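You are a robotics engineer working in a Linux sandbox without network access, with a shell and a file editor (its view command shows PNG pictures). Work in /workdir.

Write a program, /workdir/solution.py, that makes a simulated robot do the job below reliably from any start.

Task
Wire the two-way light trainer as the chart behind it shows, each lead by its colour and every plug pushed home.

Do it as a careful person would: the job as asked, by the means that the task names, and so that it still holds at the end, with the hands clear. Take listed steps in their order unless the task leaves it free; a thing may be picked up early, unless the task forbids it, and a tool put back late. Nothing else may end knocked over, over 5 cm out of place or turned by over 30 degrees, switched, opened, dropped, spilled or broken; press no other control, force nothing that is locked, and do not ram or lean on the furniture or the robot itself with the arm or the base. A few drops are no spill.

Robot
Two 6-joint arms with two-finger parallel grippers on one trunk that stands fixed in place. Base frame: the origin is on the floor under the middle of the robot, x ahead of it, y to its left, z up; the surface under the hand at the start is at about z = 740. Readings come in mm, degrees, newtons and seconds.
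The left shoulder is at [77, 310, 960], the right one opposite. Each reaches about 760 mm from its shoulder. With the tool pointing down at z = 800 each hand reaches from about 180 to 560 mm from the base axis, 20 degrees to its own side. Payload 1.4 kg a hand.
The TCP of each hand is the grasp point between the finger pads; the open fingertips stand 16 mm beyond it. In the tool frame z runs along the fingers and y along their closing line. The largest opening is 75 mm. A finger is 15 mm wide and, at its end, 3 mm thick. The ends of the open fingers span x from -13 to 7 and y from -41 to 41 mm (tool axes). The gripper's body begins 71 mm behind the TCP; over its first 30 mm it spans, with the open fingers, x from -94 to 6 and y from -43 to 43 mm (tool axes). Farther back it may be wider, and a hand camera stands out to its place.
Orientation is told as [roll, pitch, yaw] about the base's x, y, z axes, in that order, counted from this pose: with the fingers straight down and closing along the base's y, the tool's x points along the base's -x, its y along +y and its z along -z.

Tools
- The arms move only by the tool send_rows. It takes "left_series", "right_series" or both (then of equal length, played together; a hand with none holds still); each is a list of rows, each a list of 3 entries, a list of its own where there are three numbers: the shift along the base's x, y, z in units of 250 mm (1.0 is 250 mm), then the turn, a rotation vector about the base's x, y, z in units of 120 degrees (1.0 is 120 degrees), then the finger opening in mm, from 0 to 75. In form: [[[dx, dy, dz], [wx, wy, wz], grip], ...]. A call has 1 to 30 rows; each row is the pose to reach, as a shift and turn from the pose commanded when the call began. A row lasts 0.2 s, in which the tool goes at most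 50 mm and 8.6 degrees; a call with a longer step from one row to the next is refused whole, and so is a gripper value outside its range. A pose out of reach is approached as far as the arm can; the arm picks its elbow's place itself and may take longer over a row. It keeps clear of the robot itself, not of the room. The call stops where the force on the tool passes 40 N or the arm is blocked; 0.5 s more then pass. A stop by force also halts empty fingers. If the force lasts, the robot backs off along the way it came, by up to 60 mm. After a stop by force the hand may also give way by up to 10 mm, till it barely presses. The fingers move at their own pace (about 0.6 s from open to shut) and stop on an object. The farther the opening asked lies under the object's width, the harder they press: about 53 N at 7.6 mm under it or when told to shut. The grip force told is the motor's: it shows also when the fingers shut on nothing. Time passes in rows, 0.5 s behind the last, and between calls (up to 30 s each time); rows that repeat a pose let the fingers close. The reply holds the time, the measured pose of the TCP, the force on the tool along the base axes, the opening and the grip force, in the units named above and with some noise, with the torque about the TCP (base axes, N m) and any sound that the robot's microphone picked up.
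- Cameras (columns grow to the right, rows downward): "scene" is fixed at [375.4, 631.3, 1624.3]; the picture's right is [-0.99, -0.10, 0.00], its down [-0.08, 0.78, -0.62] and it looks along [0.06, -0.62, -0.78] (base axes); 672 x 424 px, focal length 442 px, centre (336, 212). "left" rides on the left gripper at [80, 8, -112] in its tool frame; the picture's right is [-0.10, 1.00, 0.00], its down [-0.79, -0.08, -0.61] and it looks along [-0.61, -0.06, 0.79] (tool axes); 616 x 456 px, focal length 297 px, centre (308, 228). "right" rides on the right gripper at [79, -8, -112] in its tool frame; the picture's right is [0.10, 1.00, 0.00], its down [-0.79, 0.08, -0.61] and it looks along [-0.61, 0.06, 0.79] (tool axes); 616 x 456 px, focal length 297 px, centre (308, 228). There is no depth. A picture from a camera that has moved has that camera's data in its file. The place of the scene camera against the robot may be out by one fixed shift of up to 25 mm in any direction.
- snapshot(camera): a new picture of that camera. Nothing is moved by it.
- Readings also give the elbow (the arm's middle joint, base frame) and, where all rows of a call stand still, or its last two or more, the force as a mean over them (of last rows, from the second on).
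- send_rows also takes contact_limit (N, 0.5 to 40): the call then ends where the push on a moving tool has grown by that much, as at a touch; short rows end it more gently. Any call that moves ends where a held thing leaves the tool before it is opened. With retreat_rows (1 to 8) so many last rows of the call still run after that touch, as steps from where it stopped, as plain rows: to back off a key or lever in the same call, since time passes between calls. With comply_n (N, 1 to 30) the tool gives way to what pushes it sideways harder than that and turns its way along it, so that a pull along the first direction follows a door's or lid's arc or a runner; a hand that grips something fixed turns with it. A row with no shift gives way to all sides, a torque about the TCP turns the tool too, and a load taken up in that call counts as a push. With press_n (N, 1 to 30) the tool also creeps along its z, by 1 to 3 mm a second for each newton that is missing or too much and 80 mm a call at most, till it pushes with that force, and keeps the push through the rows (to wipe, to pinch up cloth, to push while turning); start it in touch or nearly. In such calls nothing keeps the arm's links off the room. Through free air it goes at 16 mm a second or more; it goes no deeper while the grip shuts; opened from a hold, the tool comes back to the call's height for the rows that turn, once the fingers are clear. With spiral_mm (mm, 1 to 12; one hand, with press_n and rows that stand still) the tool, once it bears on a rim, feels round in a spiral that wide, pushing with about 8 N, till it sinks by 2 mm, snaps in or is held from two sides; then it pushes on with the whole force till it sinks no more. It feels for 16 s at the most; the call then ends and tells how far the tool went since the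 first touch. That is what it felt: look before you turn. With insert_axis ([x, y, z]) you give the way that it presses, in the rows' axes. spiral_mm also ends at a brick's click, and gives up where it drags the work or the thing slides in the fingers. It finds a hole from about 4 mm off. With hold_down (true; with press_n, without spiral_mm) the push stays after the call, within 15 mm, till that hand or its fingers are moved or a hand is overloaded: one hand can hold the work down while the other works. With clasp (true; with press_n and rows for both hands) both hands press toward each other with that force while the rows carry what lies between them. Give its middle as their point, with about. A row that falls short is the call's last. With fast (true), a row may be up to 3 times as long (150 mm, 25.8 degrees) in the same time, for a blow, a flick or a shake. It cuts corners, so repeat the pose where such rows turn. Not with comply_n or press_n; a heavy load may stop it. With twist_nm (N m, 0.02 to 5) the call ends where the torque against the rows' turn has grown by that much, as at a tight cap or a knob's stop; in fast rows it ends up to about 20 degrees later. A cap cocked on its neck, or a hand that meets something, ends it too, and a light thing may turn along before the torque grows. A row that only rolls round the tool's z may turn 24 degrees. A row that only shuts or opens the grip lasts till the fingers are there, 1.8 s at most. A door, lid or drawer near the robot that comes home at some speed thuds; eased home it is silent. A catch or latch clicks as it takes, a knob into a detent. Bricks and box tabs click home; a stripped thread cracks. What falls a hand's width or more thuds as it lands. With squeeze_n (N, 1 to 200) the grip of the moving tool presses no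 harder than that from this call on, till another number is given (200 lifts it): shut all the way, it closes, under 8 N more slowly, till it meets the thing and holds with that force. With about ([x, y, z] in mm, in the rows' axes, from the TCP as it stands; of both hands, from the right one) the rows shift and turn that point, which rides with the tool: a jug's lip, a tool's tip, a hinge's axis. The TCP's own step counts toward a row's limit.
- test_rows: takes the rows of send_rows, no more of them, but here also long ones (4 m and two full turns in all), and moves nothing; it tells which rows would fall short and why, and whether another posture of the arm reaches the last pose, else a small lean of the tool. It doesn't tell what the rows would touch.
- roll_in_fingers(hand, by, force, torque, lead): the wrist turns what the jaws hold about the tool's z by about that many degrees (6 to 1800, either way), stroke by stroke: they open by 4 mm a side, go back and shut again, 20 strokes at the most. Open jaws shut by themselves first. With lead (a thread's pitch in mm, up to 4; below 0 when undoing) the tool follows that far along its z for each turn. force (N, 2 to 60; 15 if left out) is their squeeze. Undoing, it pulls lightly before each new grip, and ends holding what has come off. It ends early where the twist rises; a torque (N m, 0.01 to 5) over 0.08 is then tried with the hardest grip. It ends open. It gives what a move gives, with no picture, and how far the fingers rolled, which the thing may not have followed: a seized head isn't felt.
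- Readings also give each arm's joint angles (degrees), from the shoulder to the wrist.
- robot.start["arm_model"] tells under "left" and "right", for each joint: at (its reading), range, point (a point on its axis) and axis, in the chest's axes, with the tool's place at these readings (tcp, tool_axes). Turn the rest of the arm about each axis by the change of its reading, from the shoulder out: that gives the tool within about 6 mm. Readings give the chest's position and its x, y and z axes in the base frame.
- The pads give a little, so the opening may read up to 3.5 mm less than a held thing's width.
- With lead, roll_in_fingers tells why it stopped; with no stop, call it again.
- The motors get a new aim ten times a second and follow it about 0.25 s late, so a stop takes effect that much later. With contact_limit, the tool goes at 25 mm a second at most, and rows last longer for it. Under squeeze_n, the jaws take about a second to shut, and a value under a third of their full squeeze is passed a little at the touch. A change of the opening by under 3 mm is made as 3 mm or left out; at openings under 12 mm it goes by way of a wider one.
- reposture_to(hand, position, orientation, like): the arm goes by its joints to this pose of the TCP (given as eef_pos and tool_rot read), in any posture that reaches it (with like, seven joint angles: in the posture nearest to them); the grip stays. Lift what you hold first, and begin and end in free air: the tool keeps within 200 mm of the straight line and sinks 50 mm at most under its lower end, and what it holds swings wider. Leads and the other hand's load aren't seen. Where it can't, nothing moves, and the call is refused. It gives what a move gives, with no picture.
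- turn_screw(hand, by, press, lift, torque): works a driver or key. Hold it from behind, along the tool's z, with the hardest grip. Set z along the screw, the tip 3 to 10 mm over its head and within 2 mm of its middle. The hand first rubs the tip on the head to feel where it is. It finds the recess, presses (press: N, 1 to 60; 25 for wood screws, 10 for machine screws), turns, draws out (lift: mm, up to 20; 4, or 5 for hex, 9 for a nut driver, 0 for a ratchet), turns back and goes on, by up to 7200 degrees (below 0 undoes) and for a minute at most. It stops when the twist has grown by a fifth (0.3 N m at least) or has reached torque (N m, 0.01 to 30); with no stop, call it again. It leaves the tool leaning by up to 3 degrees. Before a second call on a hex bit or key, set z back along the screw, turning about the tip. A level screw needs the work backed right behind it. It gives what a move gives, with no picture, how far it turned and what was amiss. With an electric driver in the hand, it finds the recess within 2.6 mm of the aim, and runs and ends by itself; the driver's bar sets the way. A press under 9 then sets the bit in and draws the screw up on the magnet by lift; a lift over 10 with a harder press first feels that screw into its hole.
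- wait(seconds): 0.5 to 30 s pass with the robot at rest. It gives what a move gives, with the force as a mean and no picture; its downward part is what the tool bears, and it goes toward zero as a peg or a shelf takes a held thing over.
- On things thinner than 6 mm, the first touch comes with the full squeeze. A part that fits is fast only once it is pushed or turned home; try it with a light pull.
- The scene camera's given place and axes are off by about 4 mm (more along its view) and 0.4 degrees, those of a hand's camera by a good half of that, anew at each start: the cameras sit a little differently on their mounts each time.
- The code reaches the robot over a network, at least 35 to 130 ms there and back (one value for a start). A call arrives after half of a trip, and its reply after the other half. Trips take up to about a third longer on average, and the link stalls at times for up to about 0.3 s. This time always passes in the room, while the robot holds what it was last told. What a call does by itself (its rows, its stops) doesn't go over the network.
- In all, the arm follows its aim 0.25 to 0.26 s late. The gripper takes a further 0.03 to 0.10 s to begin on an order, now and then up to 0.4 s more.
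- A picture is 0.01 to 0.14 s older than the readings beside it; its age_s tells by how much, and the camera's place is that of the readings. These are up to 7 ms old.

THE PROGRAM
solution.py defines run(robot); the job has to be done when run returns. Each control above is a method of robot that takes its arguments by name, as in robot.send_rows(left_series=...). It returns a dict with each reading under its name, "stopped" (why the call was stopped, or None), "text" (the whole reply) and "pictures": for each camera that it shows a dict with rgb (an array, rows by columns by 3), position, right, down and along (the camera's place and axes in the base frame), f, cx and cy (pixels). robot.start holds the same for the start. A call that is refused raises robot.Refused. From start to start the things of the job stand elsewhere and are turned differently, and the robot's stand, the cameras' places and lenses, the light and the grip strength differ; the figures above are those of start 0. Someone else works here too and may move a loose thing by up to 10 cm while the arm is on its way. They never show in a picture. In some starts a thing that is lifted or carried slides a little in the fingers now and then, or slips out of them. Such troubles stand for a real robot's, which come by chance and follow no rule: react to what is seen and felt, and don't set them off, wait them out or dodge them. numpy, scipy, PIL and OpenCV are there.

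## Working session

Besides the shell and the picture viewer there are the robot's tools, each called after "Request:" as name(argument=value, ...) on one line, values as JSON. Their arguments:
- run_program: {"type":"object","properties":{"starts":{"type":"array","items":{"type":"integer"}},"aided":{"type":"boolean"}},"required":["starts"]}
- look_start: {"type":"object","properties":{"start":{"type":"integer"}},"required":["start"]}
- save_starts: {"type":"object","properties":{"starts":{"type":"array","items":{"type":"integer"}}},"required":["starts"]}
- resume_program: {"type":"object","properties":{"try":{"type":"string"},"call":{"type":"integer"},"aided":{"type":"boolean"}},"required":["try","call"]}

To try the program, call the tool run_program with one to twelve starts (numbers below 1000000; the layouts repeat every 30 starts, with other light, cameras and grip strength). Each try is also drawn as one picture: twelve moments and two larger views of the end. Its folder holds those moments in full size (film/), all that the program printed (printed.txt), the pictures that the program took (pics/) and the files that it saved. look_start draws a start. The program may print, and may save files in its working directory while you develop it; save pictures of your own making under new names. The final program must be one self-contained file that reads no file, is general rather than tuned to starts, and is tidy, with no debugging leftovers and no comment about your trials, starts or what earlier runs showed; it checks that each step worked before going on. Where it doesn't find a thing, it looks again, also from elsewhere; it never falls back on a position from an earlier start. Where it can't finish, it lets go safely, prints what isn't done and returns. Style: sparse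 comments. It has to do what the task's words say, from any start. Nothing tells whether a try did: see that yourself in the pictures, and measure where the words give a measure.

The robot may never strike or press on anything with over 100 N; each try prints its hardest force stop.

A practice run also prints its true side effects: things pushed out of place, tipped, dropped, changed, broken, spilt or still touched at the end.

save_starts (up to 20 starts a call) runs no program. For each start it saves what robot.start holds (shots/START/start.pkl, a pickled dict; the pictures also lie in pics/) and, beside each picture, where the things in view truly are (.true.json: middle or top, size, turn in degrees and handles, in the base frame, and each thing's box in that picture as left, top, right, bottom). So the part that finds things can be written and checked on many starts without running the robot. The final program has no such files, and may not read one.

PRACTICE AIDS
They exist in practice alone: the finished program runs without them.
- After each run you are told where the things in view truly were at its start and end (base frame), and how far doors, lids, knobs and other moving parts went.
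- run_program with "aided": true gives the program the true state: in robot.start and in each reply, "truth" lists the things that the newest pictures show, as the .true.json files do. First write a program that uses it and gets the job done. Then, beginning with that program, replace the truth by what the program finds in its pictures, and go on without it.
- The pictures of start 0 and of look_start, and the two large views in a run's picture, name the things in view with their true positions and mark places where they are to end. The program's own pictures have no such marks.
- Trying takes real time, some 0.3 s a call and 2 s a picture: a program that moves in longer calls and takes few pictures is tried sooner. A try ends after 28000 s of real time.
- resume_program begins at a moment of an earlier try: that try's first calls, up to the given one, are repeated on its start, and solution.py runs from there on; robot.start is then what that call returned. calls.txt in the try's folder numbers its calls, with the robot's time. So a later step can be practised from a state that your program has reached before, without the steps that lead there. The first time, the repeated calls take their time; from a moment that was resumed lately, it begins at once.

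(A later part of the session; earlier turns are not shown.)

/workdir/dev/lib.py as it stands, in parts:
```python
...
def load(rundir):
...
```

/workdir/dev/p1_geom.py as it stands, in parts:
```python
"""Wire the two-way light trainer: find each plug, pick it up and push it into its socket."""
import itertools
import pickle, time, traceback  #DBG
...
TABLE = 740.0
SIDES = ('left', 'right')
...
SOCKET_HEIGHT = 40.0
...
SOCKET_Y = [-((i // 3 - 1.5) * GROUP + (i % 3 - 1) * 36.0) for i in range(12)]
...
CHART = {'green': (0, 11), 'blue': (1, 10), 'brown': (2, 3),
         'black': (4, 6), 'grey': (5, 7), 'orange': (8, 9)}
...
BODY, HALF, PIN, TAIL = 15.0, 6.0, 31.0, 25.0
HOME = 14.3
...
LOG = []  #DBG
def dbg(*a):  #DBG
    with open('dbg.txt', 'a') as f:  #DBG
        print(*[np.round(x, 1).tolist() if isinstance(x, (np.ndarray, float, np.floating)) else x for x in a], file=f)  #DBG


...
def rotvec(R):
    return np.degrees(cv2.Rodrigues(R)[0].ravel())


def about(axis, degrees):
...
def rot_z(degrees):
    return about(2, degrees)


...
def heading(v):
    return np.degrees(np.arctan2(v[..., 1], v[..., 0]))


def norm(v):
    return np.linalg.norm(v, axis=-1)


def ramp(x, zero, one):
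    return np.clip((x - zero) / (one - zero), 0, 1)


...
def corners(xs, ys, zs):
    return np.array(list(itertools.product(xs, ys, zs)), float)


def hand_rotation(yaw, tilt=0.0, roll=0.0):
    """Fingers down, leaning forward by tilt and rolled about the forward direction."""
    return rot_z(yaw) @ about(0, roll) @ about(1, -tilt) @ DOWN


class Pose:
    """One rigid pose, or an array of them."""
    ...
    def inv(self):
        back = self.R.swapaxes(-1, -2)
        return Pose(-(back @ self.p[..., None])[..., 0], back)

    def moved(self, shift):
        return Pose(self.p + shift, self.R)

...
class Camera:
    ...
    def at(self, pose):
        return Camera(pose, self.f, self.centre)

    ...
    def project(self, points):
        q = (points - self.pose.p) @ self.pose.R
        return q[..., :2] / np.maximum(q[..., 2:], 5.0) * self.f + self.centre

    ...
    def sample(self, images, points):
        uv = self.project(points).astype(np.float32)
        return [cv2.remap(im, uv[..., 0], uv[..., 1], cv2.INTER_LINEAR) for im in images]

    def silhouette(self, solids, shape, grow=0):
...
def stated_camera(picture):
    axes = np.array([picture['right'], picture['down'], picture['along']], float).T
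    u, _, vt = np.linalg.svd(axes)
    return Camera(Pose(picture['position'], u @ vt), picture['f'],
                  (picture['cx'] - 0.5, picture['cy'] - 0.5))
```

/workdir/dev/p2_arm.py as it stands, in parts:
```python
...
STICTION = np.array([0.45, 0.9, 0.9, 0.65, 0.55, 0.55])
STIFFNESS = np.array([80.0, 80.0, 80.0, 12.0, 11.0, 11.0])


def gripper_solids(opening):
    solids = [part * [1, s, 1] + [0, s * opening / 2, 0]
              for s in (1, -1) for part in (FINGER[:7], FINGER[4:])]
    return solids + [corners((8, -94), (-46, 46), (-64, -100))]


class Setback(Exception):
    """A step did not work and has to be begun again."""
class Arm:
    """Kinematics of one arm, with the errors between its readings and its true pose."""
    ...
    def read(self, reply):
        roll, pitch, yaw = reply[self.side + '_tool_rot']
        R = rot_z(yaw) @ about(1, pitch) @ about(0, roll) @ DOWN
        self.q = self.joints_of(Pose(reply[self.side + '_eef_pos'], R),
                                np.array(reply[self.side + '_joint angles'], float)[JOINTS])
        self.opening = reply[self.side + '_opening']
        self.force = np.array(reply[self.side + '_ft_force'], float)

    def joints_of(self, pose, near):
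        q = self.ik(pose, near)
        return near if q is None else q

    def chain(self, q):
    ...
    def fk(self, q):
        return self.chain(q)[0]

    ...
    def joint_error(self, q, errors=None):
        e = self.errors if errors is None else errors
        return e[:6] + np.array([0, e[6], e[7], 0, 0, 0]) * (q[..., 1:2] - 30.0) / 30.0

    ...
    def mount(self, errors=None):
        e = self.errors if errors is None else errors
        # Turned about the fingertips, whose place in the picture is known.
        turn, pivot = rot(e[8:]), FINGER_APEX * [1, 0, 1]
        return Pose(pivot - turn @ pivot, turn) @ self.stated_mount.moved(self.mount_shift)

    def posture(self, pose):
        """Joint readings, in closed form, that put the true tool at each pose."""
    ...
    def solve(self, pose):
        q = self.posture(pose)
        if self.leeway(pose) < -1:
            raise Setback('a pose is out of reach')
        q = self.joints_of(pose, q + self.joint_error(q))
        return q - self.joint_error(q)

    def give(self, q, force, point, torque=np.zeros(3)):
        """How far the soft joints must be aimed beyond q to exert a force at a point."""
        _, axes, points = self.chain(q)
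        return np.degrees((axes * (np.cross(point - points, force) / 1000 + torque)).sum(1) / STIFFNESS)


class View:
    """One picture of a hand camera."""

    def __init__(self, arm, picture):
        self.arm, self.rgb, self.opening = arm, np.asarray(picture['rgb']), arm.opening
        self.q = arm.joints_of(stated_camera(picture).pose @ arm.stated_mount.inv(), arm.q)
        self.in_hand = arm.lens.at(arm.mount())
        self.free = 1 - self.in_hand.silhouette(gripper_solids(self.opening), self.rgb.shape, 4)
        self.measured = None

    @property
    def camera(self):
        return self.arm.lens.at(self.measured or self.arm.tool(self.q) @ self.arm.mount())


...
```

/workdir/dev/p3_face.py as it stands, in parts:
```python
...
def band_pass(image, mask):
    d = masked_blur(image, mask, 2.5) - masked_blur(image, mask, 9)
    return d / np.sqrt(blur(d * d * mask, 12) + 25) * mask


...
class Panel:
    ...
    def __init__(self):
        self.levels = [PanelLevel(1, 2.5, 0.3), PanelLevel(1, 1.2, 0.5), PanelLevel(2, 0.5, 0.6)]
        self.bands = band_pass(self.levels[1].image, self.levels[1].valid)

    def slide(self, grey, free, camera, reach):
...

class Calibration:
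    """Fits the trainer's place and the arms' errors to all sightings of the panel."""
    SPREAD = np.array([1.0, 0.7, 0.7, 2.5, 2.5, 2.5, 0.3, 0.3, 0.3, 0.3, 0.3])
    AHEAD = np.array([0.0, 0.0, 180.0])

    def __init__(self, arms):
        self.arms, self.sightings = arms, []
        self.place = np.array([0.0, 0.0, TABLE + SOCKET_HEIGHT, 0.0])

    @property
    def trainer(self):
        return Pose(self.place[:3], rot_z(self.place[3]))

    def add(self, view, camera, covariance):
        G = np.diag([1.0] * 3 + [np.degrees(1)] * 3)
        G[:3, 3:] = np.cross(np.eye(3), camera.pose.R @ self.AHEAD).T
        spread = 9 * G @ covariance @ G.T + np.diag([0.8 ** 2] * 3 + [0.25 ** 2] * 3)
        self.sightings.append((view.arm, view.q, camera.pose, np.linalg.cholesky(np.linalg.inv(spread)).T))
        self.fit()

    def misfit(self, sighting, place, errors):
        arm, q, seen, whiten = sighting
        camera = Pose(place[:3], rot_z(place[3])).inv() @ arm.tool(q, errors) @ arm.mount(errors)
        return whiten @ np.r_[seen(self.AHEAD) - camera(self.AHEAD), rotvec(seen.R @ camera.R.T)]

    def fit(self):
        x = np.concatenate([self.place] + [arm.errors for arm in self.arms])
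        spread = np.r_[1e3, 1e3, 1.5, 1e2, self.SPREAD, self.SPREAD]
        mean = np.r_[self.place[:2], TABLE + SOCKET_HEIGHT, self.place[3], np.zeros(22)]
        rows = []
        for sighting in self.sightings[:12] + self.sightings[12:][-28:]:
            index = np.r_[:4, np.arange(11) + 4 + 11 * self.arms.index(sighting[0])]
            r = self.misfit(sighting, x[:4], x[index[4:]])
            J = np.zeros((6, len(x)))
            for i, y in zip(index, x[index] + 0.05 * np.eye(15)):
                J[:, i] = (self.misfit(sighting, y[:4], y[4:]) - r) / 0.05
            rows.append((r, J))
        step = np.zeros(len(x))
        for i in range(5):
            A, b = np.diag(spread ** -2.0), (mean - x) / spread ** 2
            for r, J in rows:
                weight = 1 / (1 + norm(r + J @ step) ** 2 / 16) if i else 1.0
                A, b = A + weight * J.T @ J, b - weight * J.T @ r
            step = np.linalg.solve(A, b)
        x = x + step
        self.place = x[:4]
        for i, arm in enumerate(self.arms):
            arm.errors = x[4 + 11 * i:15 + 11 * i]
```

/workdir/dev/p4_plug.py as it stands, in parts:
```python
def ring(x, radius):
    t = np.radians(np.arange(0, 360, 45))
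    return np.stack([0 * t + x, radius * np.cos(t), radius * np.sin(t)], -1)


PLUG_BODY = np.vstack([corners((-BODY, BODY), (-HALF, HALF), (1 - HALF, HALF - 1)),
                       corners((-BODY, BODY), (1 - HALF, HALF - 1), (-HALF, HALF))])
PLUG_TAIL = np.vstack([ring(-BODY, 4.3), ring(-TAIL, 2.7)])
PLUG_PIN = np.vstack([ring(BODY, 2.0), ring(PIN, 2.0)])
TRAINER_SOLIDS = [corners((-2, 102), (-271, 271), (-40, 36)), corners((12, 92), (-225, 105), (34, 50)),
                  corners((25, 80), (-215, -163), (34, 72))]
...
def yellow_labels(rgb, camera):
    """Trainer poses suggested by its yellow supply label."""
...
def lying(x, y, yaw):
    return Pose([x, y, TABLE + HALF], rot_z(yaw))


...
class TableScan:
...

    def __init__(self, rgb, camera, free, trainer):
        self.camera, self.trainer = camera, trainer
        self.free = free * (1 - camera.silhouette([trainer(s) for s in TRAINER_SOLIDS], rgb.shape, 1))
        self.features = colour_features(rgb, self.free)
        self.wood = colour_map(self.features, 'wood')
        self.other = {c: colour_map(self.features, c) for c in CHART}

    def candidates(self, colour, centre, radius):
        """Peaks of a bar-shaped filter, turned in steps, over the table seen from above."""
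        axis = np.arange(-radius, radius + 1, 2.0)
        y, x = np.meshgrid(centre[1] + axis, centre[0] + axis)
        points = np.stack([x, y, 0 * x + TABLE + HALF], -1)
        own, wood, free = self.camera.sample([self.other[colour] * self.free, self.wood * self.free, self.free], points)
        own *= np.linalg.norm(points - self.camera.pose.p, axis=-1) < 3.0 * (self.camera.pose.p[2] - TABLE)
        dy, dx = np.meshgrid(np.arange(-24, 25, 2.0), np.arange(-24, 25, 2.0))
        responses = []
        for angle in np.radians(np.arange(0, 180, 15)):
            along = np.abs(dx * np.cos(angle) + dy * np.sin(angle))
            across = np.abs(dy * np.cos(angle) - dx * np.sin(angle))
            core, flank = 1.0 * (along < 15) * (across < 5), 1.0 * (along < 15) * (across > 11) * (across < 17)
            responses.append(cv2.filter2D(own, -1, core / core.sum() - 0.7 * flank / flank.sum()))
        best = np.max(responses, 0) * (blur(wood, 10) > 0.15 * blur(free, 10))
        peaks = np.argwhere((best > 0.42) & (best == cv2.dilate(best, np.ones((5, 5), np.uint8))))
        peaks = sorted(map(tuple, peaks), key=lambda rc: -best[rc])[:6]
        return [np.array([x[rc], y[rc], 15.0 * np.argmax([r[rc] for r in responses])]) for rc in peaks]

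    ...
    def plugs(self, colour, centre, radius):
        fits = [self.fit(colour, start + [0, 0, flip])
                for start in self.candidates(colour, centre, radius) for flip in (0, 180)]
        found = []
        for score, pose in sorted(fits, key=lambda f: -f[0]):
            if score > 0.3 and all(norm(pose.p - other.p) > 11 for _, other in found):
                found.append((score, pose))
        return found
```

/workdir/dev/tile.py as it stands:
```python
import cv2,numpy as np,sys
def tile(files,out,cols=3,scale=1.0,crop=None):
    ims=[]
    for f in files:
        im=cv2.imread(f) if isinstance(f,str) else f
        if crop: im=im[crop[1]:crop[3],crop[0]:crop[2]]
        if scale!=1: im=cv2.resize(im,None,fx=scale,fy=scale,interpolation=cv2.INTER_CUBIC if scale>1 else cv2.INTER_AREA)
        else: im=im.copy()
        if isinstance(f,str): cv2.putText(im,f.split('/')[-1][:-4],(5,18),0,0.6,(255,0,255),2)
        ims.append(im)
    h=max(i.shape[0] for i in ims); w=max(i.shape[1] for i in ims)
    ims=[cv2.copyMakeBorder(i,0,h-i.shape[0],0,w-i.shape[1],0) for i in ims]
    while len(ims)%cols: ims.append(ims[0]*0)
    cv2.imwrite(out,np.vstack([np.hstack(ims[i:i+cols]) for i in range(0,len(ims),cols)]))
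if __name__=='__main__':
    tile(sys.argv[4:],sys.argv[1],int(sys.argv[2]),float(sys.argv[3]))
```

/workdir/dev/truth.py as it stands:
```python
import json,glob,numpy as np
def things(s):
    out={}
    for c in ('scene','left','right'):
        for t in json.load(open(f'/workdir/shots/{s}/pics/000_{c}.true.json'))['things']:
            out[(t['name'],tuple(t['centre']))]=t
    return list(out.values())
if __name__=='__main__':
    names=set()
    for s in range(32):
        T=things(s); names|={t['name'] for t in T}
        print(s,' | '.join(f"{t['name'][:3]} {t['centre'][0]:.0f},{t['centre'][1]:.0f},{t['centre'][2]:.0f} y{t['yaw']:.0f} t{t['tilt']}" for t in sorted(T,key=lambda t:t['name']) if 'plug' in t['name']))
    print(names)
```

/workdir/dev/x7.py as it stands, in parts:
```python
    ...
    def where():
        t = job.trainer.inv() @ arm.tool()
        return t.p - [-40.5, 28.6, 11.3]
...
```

View /workdir/dev/t.png

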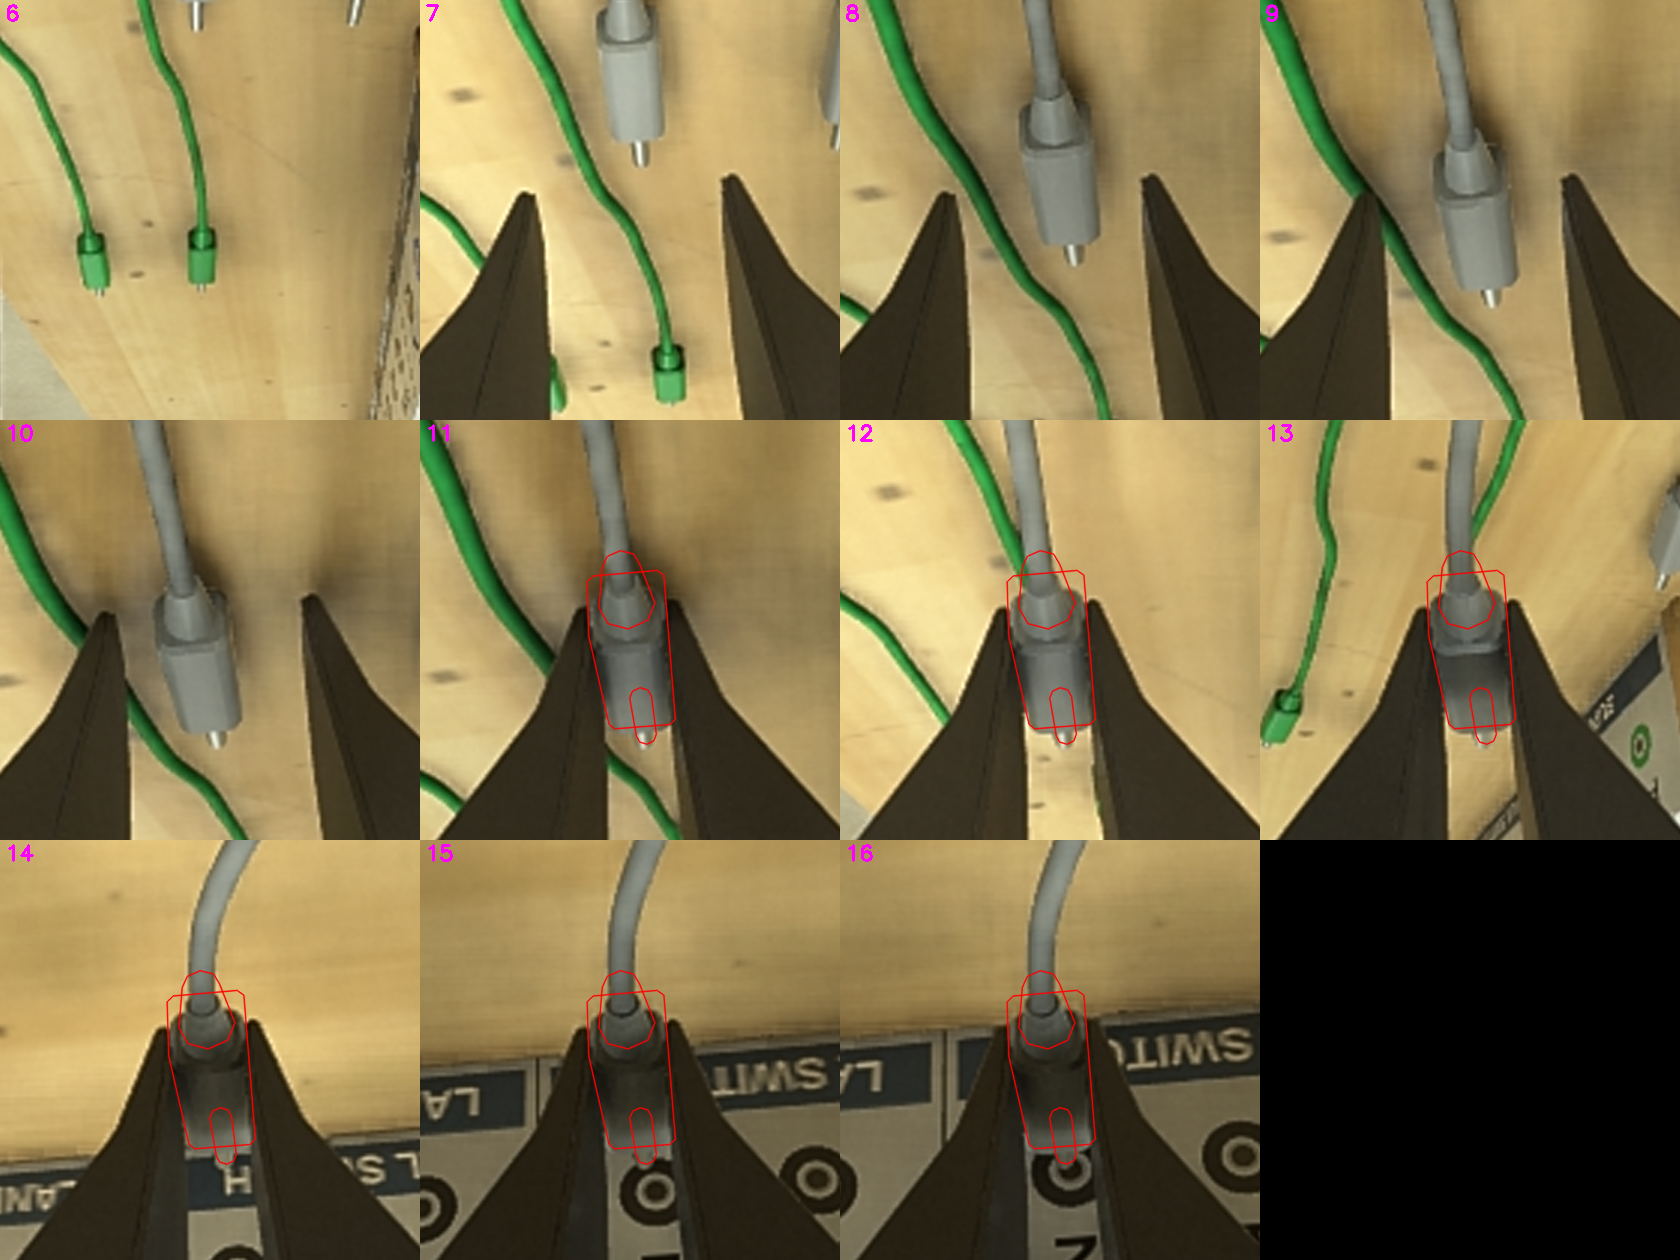

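```bash
cd /workdir/dev; cp p*.py old/ 2>/dev/null
python3 - <<'E'
import re
s=open('p2_arm.py').read()
a=s.index('    def give(self'); b=s.index('class View')
s=s[:a]+'''    def near(self, p, yaw, tilt=25.0, roll=0.0):
        """Joints for the reachable pose that is most like the one given."""
        turn, lean, pull = DETOURS.T
        outward = rot_z(heading(p - self.base))[:, 0]
        poses = Pose(p + pull[:, None] * outward, hand_rotation(yaw + turn, tilt + lean, roll))
        cost = np.abs(DETOURS) @ [0.7, 1, 1] + 100 * np.maximum(0, 3 - self.leeway(poses))
        return self.solve(poses[cost.argmin()])

    def give(self, q, force, point, torque=np.zeros(3)):
        """How far the soft joints must be aimed beyond q to exert a force at a point of the tool."""
        tool, axes, points = self.chain(q + self.joint_error(q))
        return np.degrees((axes * (np.cross(tool(point) - points, force) / 1000 + torque)).sum(1) / STIFFNESS)


'''+s[b:]
s=s.replace('''STIFFNESS = np.array([80.0, 80.0, 80.0, 12.0, 11.0, 11.0])
''','''STIFFNESS = np.array([80.0, 80.0, 80.0, 12.0, 11.0, 11.0])
DETOURS = corners((0, 12, -12, 30, -30, 60, -60, 90, -90), (0, -12, -25, 10),
                  (0, 10, -10, 22, -22, 40, -40, 65, -65, 100, -100, 150, -150, -220))


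def fingertips(opening):
    return corners((8, -4), (-opening / 2 - 3, opening / 2 + 3), (16,))
''')
open('p2_arm.py','w').write(s)

s=open('p3_face.py').read()
a=s.index('class Calibration')
s=s[:a]+'''class Calibration:
    """Fits the trainer's place and the arms' errors to sightings of the panel and touches of the table."""
    SPREAD = np.array([1.0, 0.7, 0.7, 2.5, 2.5, 2.5, 0.3, 0.3, 0.3, 0.3, 0.3])
    AHEAD = np.array([0.0, 0.0, 180.0])

    def __init__(self, arms):
        self.arms, self.records = arms, []
        self.place = np.array([0.0, 0.0, TABLE + SOCKET_HEIGHT, 0.0])

    @property
    def trainer(self):
        return Pose(self.place[:3], rot_z(self.place[3]))

    def count(self, arm):
        return sum(owner is arm for owner, _ in self.records)

    def add_sighting(self, view, seen, covariance):
        arm, q, G = view.arm, view.q, np.diag([1.0] * 3 + [np.degrees(1)] * 3)
        G[:3, 3:] = np.cross(np.eye(3), seen.R @ self.AHEAD).T
        spread = 9 * G @ covariance @ G.T + np.diag([0.8 ** 2] * 3 + [0.25 ** 2] * 3)
        whiten = np.linalg.cholesky(np.linalg.inv(spread)).T

        def misfit(place, errors):
            camera = Pose(place[:3], rot_z(place[3])).inv() @ arm.tool(q, errors) @ arm.mount(errors)
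            return whiten @ np.r_[seen(self.AHEAD) - camera(self.AHEAD), rotvec(seen.R @ camera.R.T)]

        self.add(arm, misfit)

    def add_touch(self, arm):
        q, tips = arm.q, fingertips(arm.opening)
        self.add(arm, lambda place, errors: arm.tool(q, errors)(tips)[:, 2:].min(0) - TABLE)

    def add(self, arm, misfit):
        self.records.append((arm, misfit))
        x = np.concatenate([self.place] + [arm.errors for arm in self.arms])
        spread = np.r_[1e3, 1e3, 1.5, 1e2, self.SPREAD, self.SPREAD]
        mean = np.r_[self.place[:2], TABLE + SOCKET_HEIGHT, self.place[3], np.zeros(22)]
        rows = []
        for arm, misfit in self.records[:12] + self.records[12:][-28:]:
            index = np.r_[:4, np.arange(11) + 4 + 11 * self.arms.index(arm)]
            r = misfit(x[:4], x[index[4:]])
            J = np.zeros((len(r), len(x)))
            for i, y in zip(index, x[index] + 0.05 * np.eye(15)):
                J[:, i] = (misfit(y[:4], y[4:]) - r) / 0.05
            rows.append((r, J))
        step = np.zeros(len(x))
        for i in range(5):
            A, b = np.diag(spread ** -2.0), (mean - x) / spread ** 2
            for r, J in rows:
                weight = 1 / (1 + norm(r + J @ step) ** 2 / (4 + 2 * len(r))) if i else 1.0
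                A, b = A + weight * J.T @ J, b - weight * J.T @ r
            step = np.linalg.solve(A, b)
        x = x + step
        self.place = x[:4]
        for i, arm in enumerate(self.arms):
            arm.errors = x[4 + 11 * i:15 + 11 * i]
'''
s=s.replace('''        self.bands = band_pass(self.levels[1].image, self.levels[1].valid)
''','''        self.bands = band_pass(self.levels[1].image, self.levels[1].valid)
''')
open('p3_face.py','w').write(s)

s=open('p4_plug.py').read()
a=s.index('PLUG_BODY ='); b=s.index('PLUG_PIN =')
s=s[:a]+'''PLUG_BODY = np.vstack([corners((1 - BODY, BODY - 1), (-HALF, HALF), (-4.4, 4.4)),
                       corners((1 - BODY, BODY - 1), (-4.4, 4.4), (-HALF, HALF)), ring(-BODY, 5.2), ring(BODY, 5.2)])
PLUG_TAIL = np.vstack([ring(-BODY, 3.9), ring(-TAIL, 2.5)])
'''+s[b:]
s=s.replace('''    def __init__(self, rgb, camera, free, trainer):
        self.camera, self.trainer = camera, trainer
        self.free = free * (1 - camera.silhouette([trainer(s) for s in TRAINER_SOLIDS], rgb.shape, 1))
''','''    def __init__(self, rgb, camera, free, hidden):
        self.camera = camera
        self.free = free * (1 - camera.silhouette(hidden, rgb.shape, 1))
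''')
s=s.replace('''    def candidates(self''','''    def sees(self, points):
        steep = norm(points - self.camera.pose.p) < 2.0 * (self.camera.pose.p[2] - TABLE)
        return steep & (self.camera.sample([self.free], points)[0] > 0.99)

    def candidates(self''')
s=s.replace("        for start in self.candidates","        for start in self.candidates")
open('p4_plug.py','w').write(s)
E
cat > p5_move.py <<'E'


DITHER = np.outer((1.3, -1.1, 0.9, -0.7, 0.5, -0.3, 0.0), STICTION * [1, 1, -1, 1, 1, 1])


def glide(arm, start, goal, step=44.0, straight=True):
    """Tool poses from one joint vector to another, turning as the joints would."""
    a, b, count = arm.fk(start), arm.fk(goal), 1
    while True:
        poses = []
        for s in np.linspace(0, 1, count + 1):
            pose, line = arm.fk(start + (goal - start) * s), a.p + (b.p - a.p) * s
            poses.append(Pose(line if straight else np.r_[pose.p[:2], line[2]], pose.R))
        worst = max(max(norm(u.p - v.p) / step, norm(rotvec(u.R @ v.R.T)) / 7.8) for u, v in zip(poses, poses[1:]))
        if worst <= 1:
            return poses[1:]
        count = max(count + 1, int(count * worst))


class Rig:
    """Moves the arms and takes pictures."""

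    def __init__(self, robot):
        self.robot = robot
        self.arms = [Arm(robot.start, side) for side in SIDES]
        self.snapped = False
        self.reply = robot.start  #DBG

    def play(self, arm, path):
        """Plays a list of tool poses; returns why it stopped, or None."""
        while path:
            turns = [rotvec(pose.R @ arm.aim.R.T) for pose in path[:30]]
            turns = list(itertools.takewhile(lambda turn: norm(turn) < 150, turns))
            rows = [[((pose.p - arm.aim.p) / 250).tolist(), (turn / 120).tolist(), float(arm.grip)]
                    for pose, turn in zip(path, turns)]
            reply = self.robot.send_rows(**{arm.side + '_series': rows})
            self.reply = reply  #DBG
            arm.read(reply)
            self.snapped |= 'snap' in str(reply.get('heard'))
            arm.aim = arm.fk(arm.q) if reply['stopped'] else path[len(rows) - 1]
            arm.cmd, path = arm.joints_of(arm.aim, arm.q), path[len(rows):]
            LOG.append(('move', dict(side=arm.side, q=arm.q, cmd=arm.cmd, text=reply['text'] if reply['stopped'] or reply.get('heard') else '', clock=reply['clock'], F=arm.force, opening=arm.opening, n=len(rows))))  #DBG
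            if reply['stopped'] or reply.get('heard'): dbg('  !!', reply['clock'], reply['stopped'], reply.get('heard'))  #DBG
            if reply['stopped']:
                return reply['stopped']
        return None

    def drive(self, arm, goals, **manner):
        """Goes through joint goals, which may lie beyond what the hand touches."""
        return self.play(arm, [pose for start, goal in zip([arm.cmd] + list(goals), goals)
                               for pose in glide(arm, start, goal, **manner)])

    def move(self, arm, *goals, settle=False, **manner):
        """A move in free air. A dying swing about the last goal settles the joints' friction."""
        stopped = self.drive(arm, list(goals) + (list(goals[-1] + DITHER) if settle else []), **manner)
        if stopped:
            raise Setback(stopped)
        lag = arm.cmd - arm.q
        if np.abs(lag).max() > 3: dbg('  !! lag', lag, 'q', arm.q)  #DBG
        arm.cmd = arm.q + np.clip(lag * (0.65 if settle else 1), -1.5 * STICTION, 1.5 * STICTION)
        arm.aim = arm.fk(arm.cmd)

    def set_grip(self, arm, opening):
        arm.grip = opening
        self.play(arm, [arm.aim])

    def look(self, arm):
        reply = self.robot.snapshot(camera=arm.side)
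        view = View(arm, reply['pictures'][arm.side])
        view.truth = reply.get('truth')  #DBG
        self.n = getattr(self, 'n', 0) + 1; view.n = self.n  #DBG
        view.entry = dict(n=self.n, side=arm.side, picture={**reply['pictures'][arm.side], 'rgb': None}, truth=view.truth, opening=arm.opening, errors=arm.errors.copy(), shift=arm.mount_shift.copy(), q=view.q, place=self.calibration.place.copy(), seated=dict(self.seated), clock=self.reply['clock'])  #DBG
        LOG.append(('snap', view.entry))  #DBG
        return view
E
cat > p6_plan.py <<'E'


OPEN, SHUT = 28.0, 11.2
STANDOFF = 14.0
CAMERA_SOLID = corners((60, 100), (-30, 30), (-92, -135))
MOTOR_SOLID = corners((5, -90), (-55, 55), (-100, -200))
# Room that is better left alone: the chart behind the trainer and the bench to its sides.
SOFT_SOLIDS = [corners((200, 450), (-330, 330), (-40, 300)), corners((-190, 450), (540, 900), (-40, 30)),
               corners((-190, 450), (-900, -560), (-40, 30))]
STRIP = np.stack(np.meshgrid(np.arange(-200.0, 1, 2), np.arange(-420.0, 421, 2), [2 - SOCKET_HEIGHT], indexing='ij'), -1)[:, :, 0]

Plan = collections.namedtuple('Plan', 'cost arm plug tool turn tilt roll direct')


def hand_points(opening):
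    return np.array([a + (b - a) * s for solid in gripper_solids(opening) + [CAMERA_SOLID, MOTOR_SOLID]
                     for a, b in itertools.combinations(solid, 2) if norm(a - b) > 10 for s in (0, 0.25, 0.5, 0.75, 1)])


def clearance(tools, points, solids):
    points = tools(points).astype(np.float32)
    least = np.full(len(points), 99.0)
    for solid in solids:
        gap = np.maximum(np.float32(solid.min(0)) - points, points - np.float32(solid.max(0)))
        least = np.minimum(least, (norm(np.maximum(gap, 0)) + np.minimum(gap.max(-1), 0)).min(-1))
    return least


def grasp_poses(turn, tilt, roll, along, opening):
    """Tool poses in the frame of a lying plug, with the fingertips on the table."""
    R = hand_rotation(turn, tilt, roll)
    z = -HALF - (R @ fingertips(opening).T)[..., 2, :].min(-1)
    return Pose(np.stack([along - (R @ [2, 0, 16])[..., 0], -z * R[..., 2, 1] / R[..., 1, 1], z], -1), R)


def at_socket(socket, depth, R=np.eye(3), offset=(0, 0)):
    """A plug's pose in the trainer frame, with the tip of its pin at that depth."""
    return Pose([depth, SOCKET_Y[socket] + offset[0], offset[1]], R) @ Pose([-PIN, 0, 0])


class Planner:
    """Chooses arms, grasps and places to lay a plug down."""

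    def __init__(self, calibration, seated):
        self.calibration, self.seated = calibration, seated
        self.arms = calibration.arms
        options = itertools.product((0, 180), (25, 16, 34, 6), (0, 8, -8, 16, -16, 24, -24), (-3, -7))
        self.turn, self.tilt, self.roll, self.along = np.array(list(options), float).T
        self.grasps = grasp_poses(self.turn, self.tilt, self.roll, self.along, OPEN)
        self.holds = grasp_poses(self.turn, self.tilt, 0, self.along, SHUT)
        self.open_hand, self.shut_hand = [np.unique(hand_points(o), axis=0) for o in (OPEN, SHUT)]
        self.clutter = np.full(STRIP.shape[:2], 0.3, np.float32)

    def solids(self):
        return TRAINER_SOLIDS + [corners((-44, 0), SOCKET_Y[s] + np.array([-7, 7]), (-7, 7)) for s in self.seated]

    def table_cost(self, arm, tools):
        """The cost of putting the open hand at each of these poses; infinite where it cannot go."""
        leeway = np.minimum(arm.leeway(tools), arm.leeway(tools.moved([0, 0, 25])))
        cost, reached = np.full(len(leeway), np.inf), leeway > 1
        if reached.any():
            local = self.calibration.trainer.inv() @ tools[reached]
            cords = [corners((-80, -44), SOCKET_Y[s] + np.array([-15, 15]), (-30, 4)) for s in self.seated]
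            hard = clearance(local, self.open_hand, self.solids())
            soft = clearance(local, self.open_hand, SOFT_SOLIDS + cords)
            cost[reached] = np.where(hard < -3, np.inf, 5 * ramp(leeway[reached], 10, 0) + 8 * ramp(hard, 14, 4)
                                     + 30 * ramp(hard, 4, -3) + 10 * ramp(soft, 5, -40))
        return cost

    def socket_cost(self, arm, holds, socket):
        """For each way of holding a plug, the cost of pushing it home and the best roll about its pin."""
        rolls, costs = np.array([0, 12, -12]), []
        for roll in rolls:
            home, before = [at_socket(socket, depth, about(0, roll)) @ holds for depth in (HOME, -STANDOFF)]
            leeway = np.minimum(arm.leeway(self.calibration.trainer @ home),
                                arm.leeway(self.calibration.trainer @ before) + 7)
            room = clearance(home, self.shut_hand, TRAINER_SOLIDS)
            costs.append(np.where((leeway < 10) | (room < 0), np.inf,
                                  abs(roll) / 4 + 8 * ramp(leeway, 25, 10) + 10 * ramp(room, 4, 0)))
        return np.min(costs, 0), rolls[np.argmin(costs, 0)]

    def pick(self, plug, socket, arms):
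        """The best way to pick a plug up: straight for its socket, or else to lay it down better."""
        tools, best = plug @ self.grasps, Plan(np.inf, *[None] * 7)
        style = 0.2 * np.abs(self.tilt - 25) + 0.3 * np.abs(self.roll) - 0.3 * (self.along + 3) + self.turn / 40
        for arm in arms:
            onward = np.where(self.turn == 0, self.socket_cost(arm, self.holds, socket)[0], np.inf)
            cost = self.table_cost(arm, tools) + style + np.minimum(onward, 25)
            i = cost.argmin()
            if cost[i] < best.cost:
                best = Plan(cost[i], arm, plug, tools[i], self.turn[i], self.tilt[i], self.roll[i], onward[i] < 25)
        return best

    def note_clutter(self, scan):
        points = self.calibration.trainer(STRIP)
        seen = scan.sees(points)
        self.clutter[seen] = 1 - scan.camera.sample([scan.wood], points)[0][seen]

    def resting_place(self, arm, hold, socket, anchor):
        """Where to lay a held plug so that some arm can take it from there to its socket."""
        x, y, yaw = corners(np.arange(-140, -50, 12), np.arange(-360, 361, 24), np.arange(-120, 121, 20)).T
        spots = Pose(np.stack([x, y, 0 * x + HALF - SOCKET_HEIGHT], -1), rot_z(yaw))
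        cord = spots([[-55, 0, 0]])[:, 0]
        footprint = (spots(corners(np.arange(-18, 25, 3), np.arange(-18, 19, 3), (0,))) - STRIP[0, 0]) / 2
        clutter = cv2.remap(self.clutter, np.float32(footprint[..., 1]), np.float32(footprint[..., 0]), cv2.INTER_LINEAR)
        cost = 80 * clutter.mean(1) + 0.02 * np.abs(yaw) + 0.01 * np.abs(y - SOCKET_Y[socket]) + 10 * ramp(cord[:, 0], -165, -200)
        if anchor is not None:
            span = max(200, abs(SOCKET_Y[anchor] - SOCKET_Y[socket]))
            cost += np.maximum(0, norm(cord - [-60, SOCKET_Y[anchor], 0]) - span) / 2
        spots = self.calibration.trainer @ spots
        takers = [(a, self.socket_cost(a, self.holds[:1], socket)[0][0]) for a in self.arms]
        takers = [(a, extra) for a, extra in takers if np.isfinite(extra)]
        if not takers:
            raise Setback('no arm reaches the socket')
        reached = (arm.leeway(spots @ hold) > 1) & np.any([a.leeway(spots @ self.grasps[0]) > 1 for a, _ in takers], 0)
        best = np.argsort(cost + 1e4 * ~reached)[:400]
        spots = spots[best]
        cost = cost[best] + self.table_cost(arm, spots @ hold) + np.min(
            [self.table_cost(a, spots @ self.grasps[0]) + extra for a, extra in takers], 0)
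        if not np.isfinite(cost.min()):
            raise Setback('there is no place to lay the plug down')
        dbg('  rest', cost.min(), self.calibration.trainer.inv()(spots[cost.argmin()].p), spots[cost.argmin()].yaw - self.calibration.place[3], 'clutter', 100 * clutter.mean(1)[best][cost.argmin()])  #DBG
        return spots[cost.argmin()]
E
sed -i 's/^import itertools/import collections\nimport itertools/' p1_geom.py
cat > t_plan.py <<'E'
exec(open('lib.py').read())
from truth import things
TR=pickle.load(open('trainers.pkl','rb'))
for s in range(30):
    st=pickle.load(open(f'../shots/{s}/start.pkl','rb'))
    arms=[Arm(st,x) for x in SIDES]; cal=Calibration(arms); cal.place=np.r_[TR[s][0],TR[s][1]]
    P=Planner(cal,{}); out=[]; t0=time.time()
    for t in sorted(things(s),key=lambda t:t['name']):
        if 'plug' not in t['name']: continue
        c=t['name'].split()[0]; yaw=t['yaw']+90; p=np.array(t['centre'])-8*rot_z(yaw)[:,0]
        plug=lying(p[0],p[1],yaw); y=cal.trainer.inv()(plug.p)[1]
        sock=min(CHART[c],key=lambda k:abs(SOCKET_Y[k]-y))
        pl=P.pick(plug,sock,arms)
        out.append(c[:3]+(' NONE' if pl.arm is None else f"{pl.arm.side[0].upper()}{pl.cost:.0f}"+('' if pl.direct else '*')+('r' if pl.turn else '')+(f't{pl.tilt:.0f}' if pl.tilt!=25 else '')+(f'/{pl.roll:.0f}' if pl.roll else '')))
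    print(s,' '.join(out),'|',''.join('.LRB'[sum((i+1)*np.isfinite(P.socket_cost(a,P.holds[:1],k)[0][0]) for i,a in enumerate(arms))] for k in range(12)),round(time.time()-t0,1))
print(len(P.open_hand))
E
python3 t_plan.py
```

```text
0 bla NONE bla NONE bluR0 bluR0 broL4t34/8 broL0 greL0 greL0 oraR0 oraR0 | BBBBBBBBRRRR 1.3
1 blaR38*rt16/24 blaR53*rt16/24 bluR8/16 bluR11t16 broL5/16 broL2/8 greL7t34 greL7t34 oraR33*rt6 oraR38*rt6/16 | BBBBBRRRRRRR 1.2
2 blaR5/-16 bla NONE bluR0 bluR0 bro NONE greL0 greL6/16 greL0 oraR30*r oraR32*t6 | LLLBBBBBBRRR 1.2
3 blaR2/-8 blaR5/-16 bluR0 bluR0 greL0 greL0 greL36t34/24 greL5t34/8 oraR4 oraR3 | LLLBBBRRRRRR 1.4
4 blaR45*rt6/24 blaR39*rt34/16 bluR0 bluR1 broL0 broL0 greR69*rt34/-24 greL4 oraR30*r oraR32*r/8 | BBBBBBRRRRRR 1.2
5 blaR10t16 blaR11t16 bluR5/-8 blu NONE broL1 greL33/24 greL2/8 greL0 oraR33*r/8 oraR34*rt6 | LLBBBBBBBBBR 1.3
6 blaR38*rt6/16 blaR44*r/16 bluR0 bluR8/-16 broL2/8 broL0 greL8t34/8 greL4/8 oraR2/-8 ora NONE | LBBBBBBBBRRR 1.2
7 blaR6 blaR4 bluR0 bluR0 broL46*rt6/-16 broL39*rt6/-8 gre NONE greL4t34/8 oraR0 oraR0 | LLLLBBBBBBBB 1.3
8 blaR74*rt6/16 blaR18t16/-24 bluR0 bluR7/-24 greL2/8 greL0 greL0 greL0 oraR0 oraR4t34/-8 | BBBBBBBRRRRR 1.5
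9 bla NONE bla NONE bluR0 bluR6/-16 broL7/8 broL4 greL27*t16 greL27*t16 oraR30*r oraR30*r | BBBBRRRRRRRR 1.4
10 blaR31*rt16 blaR34*rt16/8 bluR0 bluR0 greL0 greL0 greL5t34/8 greL0 oraR0 oraR0 | LLLBBBBBBBRR 1.9
11 blaR9t34/-16 blaR15/-24 bluR0 bluR7/-24 broL11/24 broL9/16 greL0 greL0 oraR1 oraR0 | LBBBBBBRRRRR 2.1
12 blaR38*rt6/16 blaR44*rt6/24 bluR2 bluR1 broL4t34 greL0 greL4 greL7 oraR0 oraR0 | BBBBBBBRRRRR 2.0
13 blaR10/-24 bla NONE bluR0 bluR0 broL3/8 broL0 greL0 greL1 oraR6/8 oraR8/-16 | LLLBBBBBRRRR 2.1
14 blaR5/-16 blaR7/-24 bluR30*r bluR32*r/8 broL37*t6/16 broL35*t6/8 greL9t34/8 greL9t34 oraR30*r oraR33*rt6 | LLLBBBBBBRRR 1.7
15 blaR20/-8 blaR46/-24 bluR0 bluR0 broL7/24 broL2/8 greL5/8 greL0 oraR30*r oraR35*rt6 | LLLBBBBBRRRR 2.0
16 blaR0 blaR5/-8 bluR0 bluR0 broL0 broL0 greL0 greL0 oraR30*r oraR30*r | LBBBBBBBRRRR 1.9
17 blaR14/16 blaR11/8 bluR13t16/8 bluR14t16 bro NONE bro NONE greR39*rt6/-16 greR36*rt6/-8 oraR19t16/8 oraR15t16 | RRRRRRRRR..R 1.4
18 blaR36*rt6/8 blaR39*rt6/16 bluR0 bluR6/-16 broL2/8 broL0 greL5 greL5 oraR0 oraR2t34 | BBBBBBRRRRRR 1.3
19 blaR42*rt6/24 bluR0 bluR0 broL1 broL1 greL3/8 greL0 greL0 oraR0 oraR5t34 | BBBBBBBRRRRR 1.7
20 blaR2/-8 blaR5/-16 bluR0 bluR0 broL7t34/8 broL9t34 greL0 greL0 oraR0 oraR0 | LBBBBBBRRRRR 1.9
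21 blaR0 blaR1 bluR0 bluR11t16/-16 broL0 broL0 greL14t16/-16 greL15t16/-16 oraR0 oraR7/-24 | LLLBBBBBBBRR 2.1
22 blaR40*rt6/8 blaR47*rt6/16 bluR14t16/16 bluR27t16 broL2/8 broL0 greL5t34 greL5t34 oraR0 oraR0 | BBBBBBRRRRRR 1.8
23 blaR4/-8 blaR5/-16 bluR0 bluR2/-8 broL0 broL0 greL0 greL0 oraR12t16/-8 oraR24t16/-24 | BBBBBBBBRRRR 2.1
24 blaR0 blaR0 bluR0 bluR0 broL5/16 broL2/8 greL37*rt6/-8 greL33*rt6 oraR3 oraR31*r | LLLLBBBBBBBR 1.9
25 bla NONE bla NONE bluR0 bluR0 broL36*rt6/-8 broL33*rt6 greL17t16/24 greL0 greL0 oraR39t34 | LLLLLBBBBBBB 1.9
26 blaR2/-8 blaR7/-24 bluR0 bluR4/-8 broL2/8 broL0 greL5t34 greL3 oraR30*r oraR64*rt34/24 | BBBBBBRRRRRR 1.7
27 bla NONE bla NONE bluR0 bluR0 bro NONE broL7/16 greL0 greL6t34 oraR30*r oraR34*rt34/8 | LLBBBBRRRRRR 1.8
28 blaR34*rt16/8 blaR38*rt16/24 bluR0 bluR0 bro NONE bro NONE greL31/24 greL0 oraR3 oraR2 | LBBBBBBBRRRR 1.7
29 blaR0 blaR0 bluR0 bluR2/-8 broL9t16 broL12t16/-8 greL0 greL0 oraR0 oraR0 | LLBBBBBBBRRR 1.9
633
```

```bash
cd /workdir/dev; cat > t_x.py <<'E'
exec(open('lib.py').read())
TR=pickle.load(open('trainers.pkl','rb'))
s=17
st=pickle.load(open(f'../shots/{s}/start.pkl','rb'))
arms=[Arm(st,x) for x in SIDES]; cal=Calibration(arms); cal.place=np.r_[TR[s][0],TR[s][1]]
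P=Planner(cal,{})
for k in (0,5,8,9,10,11):
    print(k,[arms[1].posture(cal.trainer@at_socket(k,d)@P.holds[0]) for d in (-75,-14,14)])
print(cal.trainer.inv()(arms[1].base),cal.trainer.inv()(arms[0].base))
# better trainer poses: correct the scene camera's shift by the true boxes
out={}
for s in range(30):
    st=pickle.load(open(f'../shots/{s}/start.pkl','rb')); p=st['pictures']['scene']; cam=stated_camera(p)
    T=[t for t in json.load(open(f'../shots/{s}/pics/000_scene.true.json'))['things'] if 'plug' in t['name']]
    if len(T)>=2:
        key=[k for k in T[0] if 'box' in k][0]
        def res(d): 
            c=cam.at(cam.pose.moved(d)); return np.r_[np.concatenate([c.project(np.array(t['centre'],float)-3*rot_z(t['yaw']+90)[:,0])-(np.array(t[key][:2])+t[key][2:])/2+0.5 for t in T]),d/12]
        f=least_squares(res,np.zeros(3),loss='soft_l1'); cam=cam.at(cam.pose.moved(f.x))
    L=yellow_labels(p['rgb'],cam)
    if L: t=min(L,key=lambda f:f[0])[1]; out[s]=(t.p,t.yaw); print(s,len(T),f.x,t.p[:2]-TR[s][0][:2],round(t.yaw,1),end=' | ')
    else: out[s]=TR[s]; print(s,'none',end=' | ')
pickle.dump(out,open('trainers2.pkl','wb'))
E
python3 t_x.py
```

```text
0 [array([-20.7,  39.1,  96. ,  34. ,  67.4, -63.5]), array([-13.5,  44. ,  87.3,  34.9,  68.9, -55.9]), array([-10.6,  46.9,  82.1,  36.2,  69.6, -52.8])]
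5 [array([ -1.6,   8.7, 143.7,   9.8,  72.1, -43.7]), array([  7. ,  16.5, 133.6,   9.7,  75. , -35.2]), array([ 10.2,  20.2, 128.2,  10.6,  76. , -32.2])]
8 [array([ 27.2,  -7. , 160.8,   2.3,  82.6, -16.2]), array([ 31.7,   5.9, 148.2,   1.5,  84.4, -12.1]), array([ 33. ,  11. , 141.9,   2.6,  85. , -10.8])]
9 [array([ 44.6,  -9.4, 162.8,   1.6,  89.9,  -0.3]), array([ 44.7,   4.6, 149.8,   0.6,  89.9,  -0.2]), array([ 44.7,   9.9, 143.4,   1.7,  89.9,  -0.2])]
10 [array([ 56.5,  -8.4, 162. ,   1.9,  94.9,  10.5]), array([ 53.5,   5.1, 149.1,   1. ,  93.6,   7.8]), array([ 52.6,  10.3, 142.8,   2.1,  93.2,   7. ])]
11 [array([ 67.5,  -5.5, 159.4,   2.8,  99.3,  20.6]), array([ 62. ,   6.7, 147.1,   2.1,  97.1,  15.5]), array([ 60.2,  11.7, 140.9,   3.2,  96.4,  13.9])]
[-315.8 -153.9  139.2] [-739.7  270.7  139.2]
0 10 [ -8.7  -7.2 -25.1] [-13.6   9. ] 0.6 | Traceback (most recent call last):
  File "/workdir/dev/t_x.py", line 16, in <module>
    key=[k for k in T[0] if 'box' in k][0]
        ~~~~~~~~~~~~~~~~~~~~~~~~~~~~~~~^^^
IndexError: list index out of range
```

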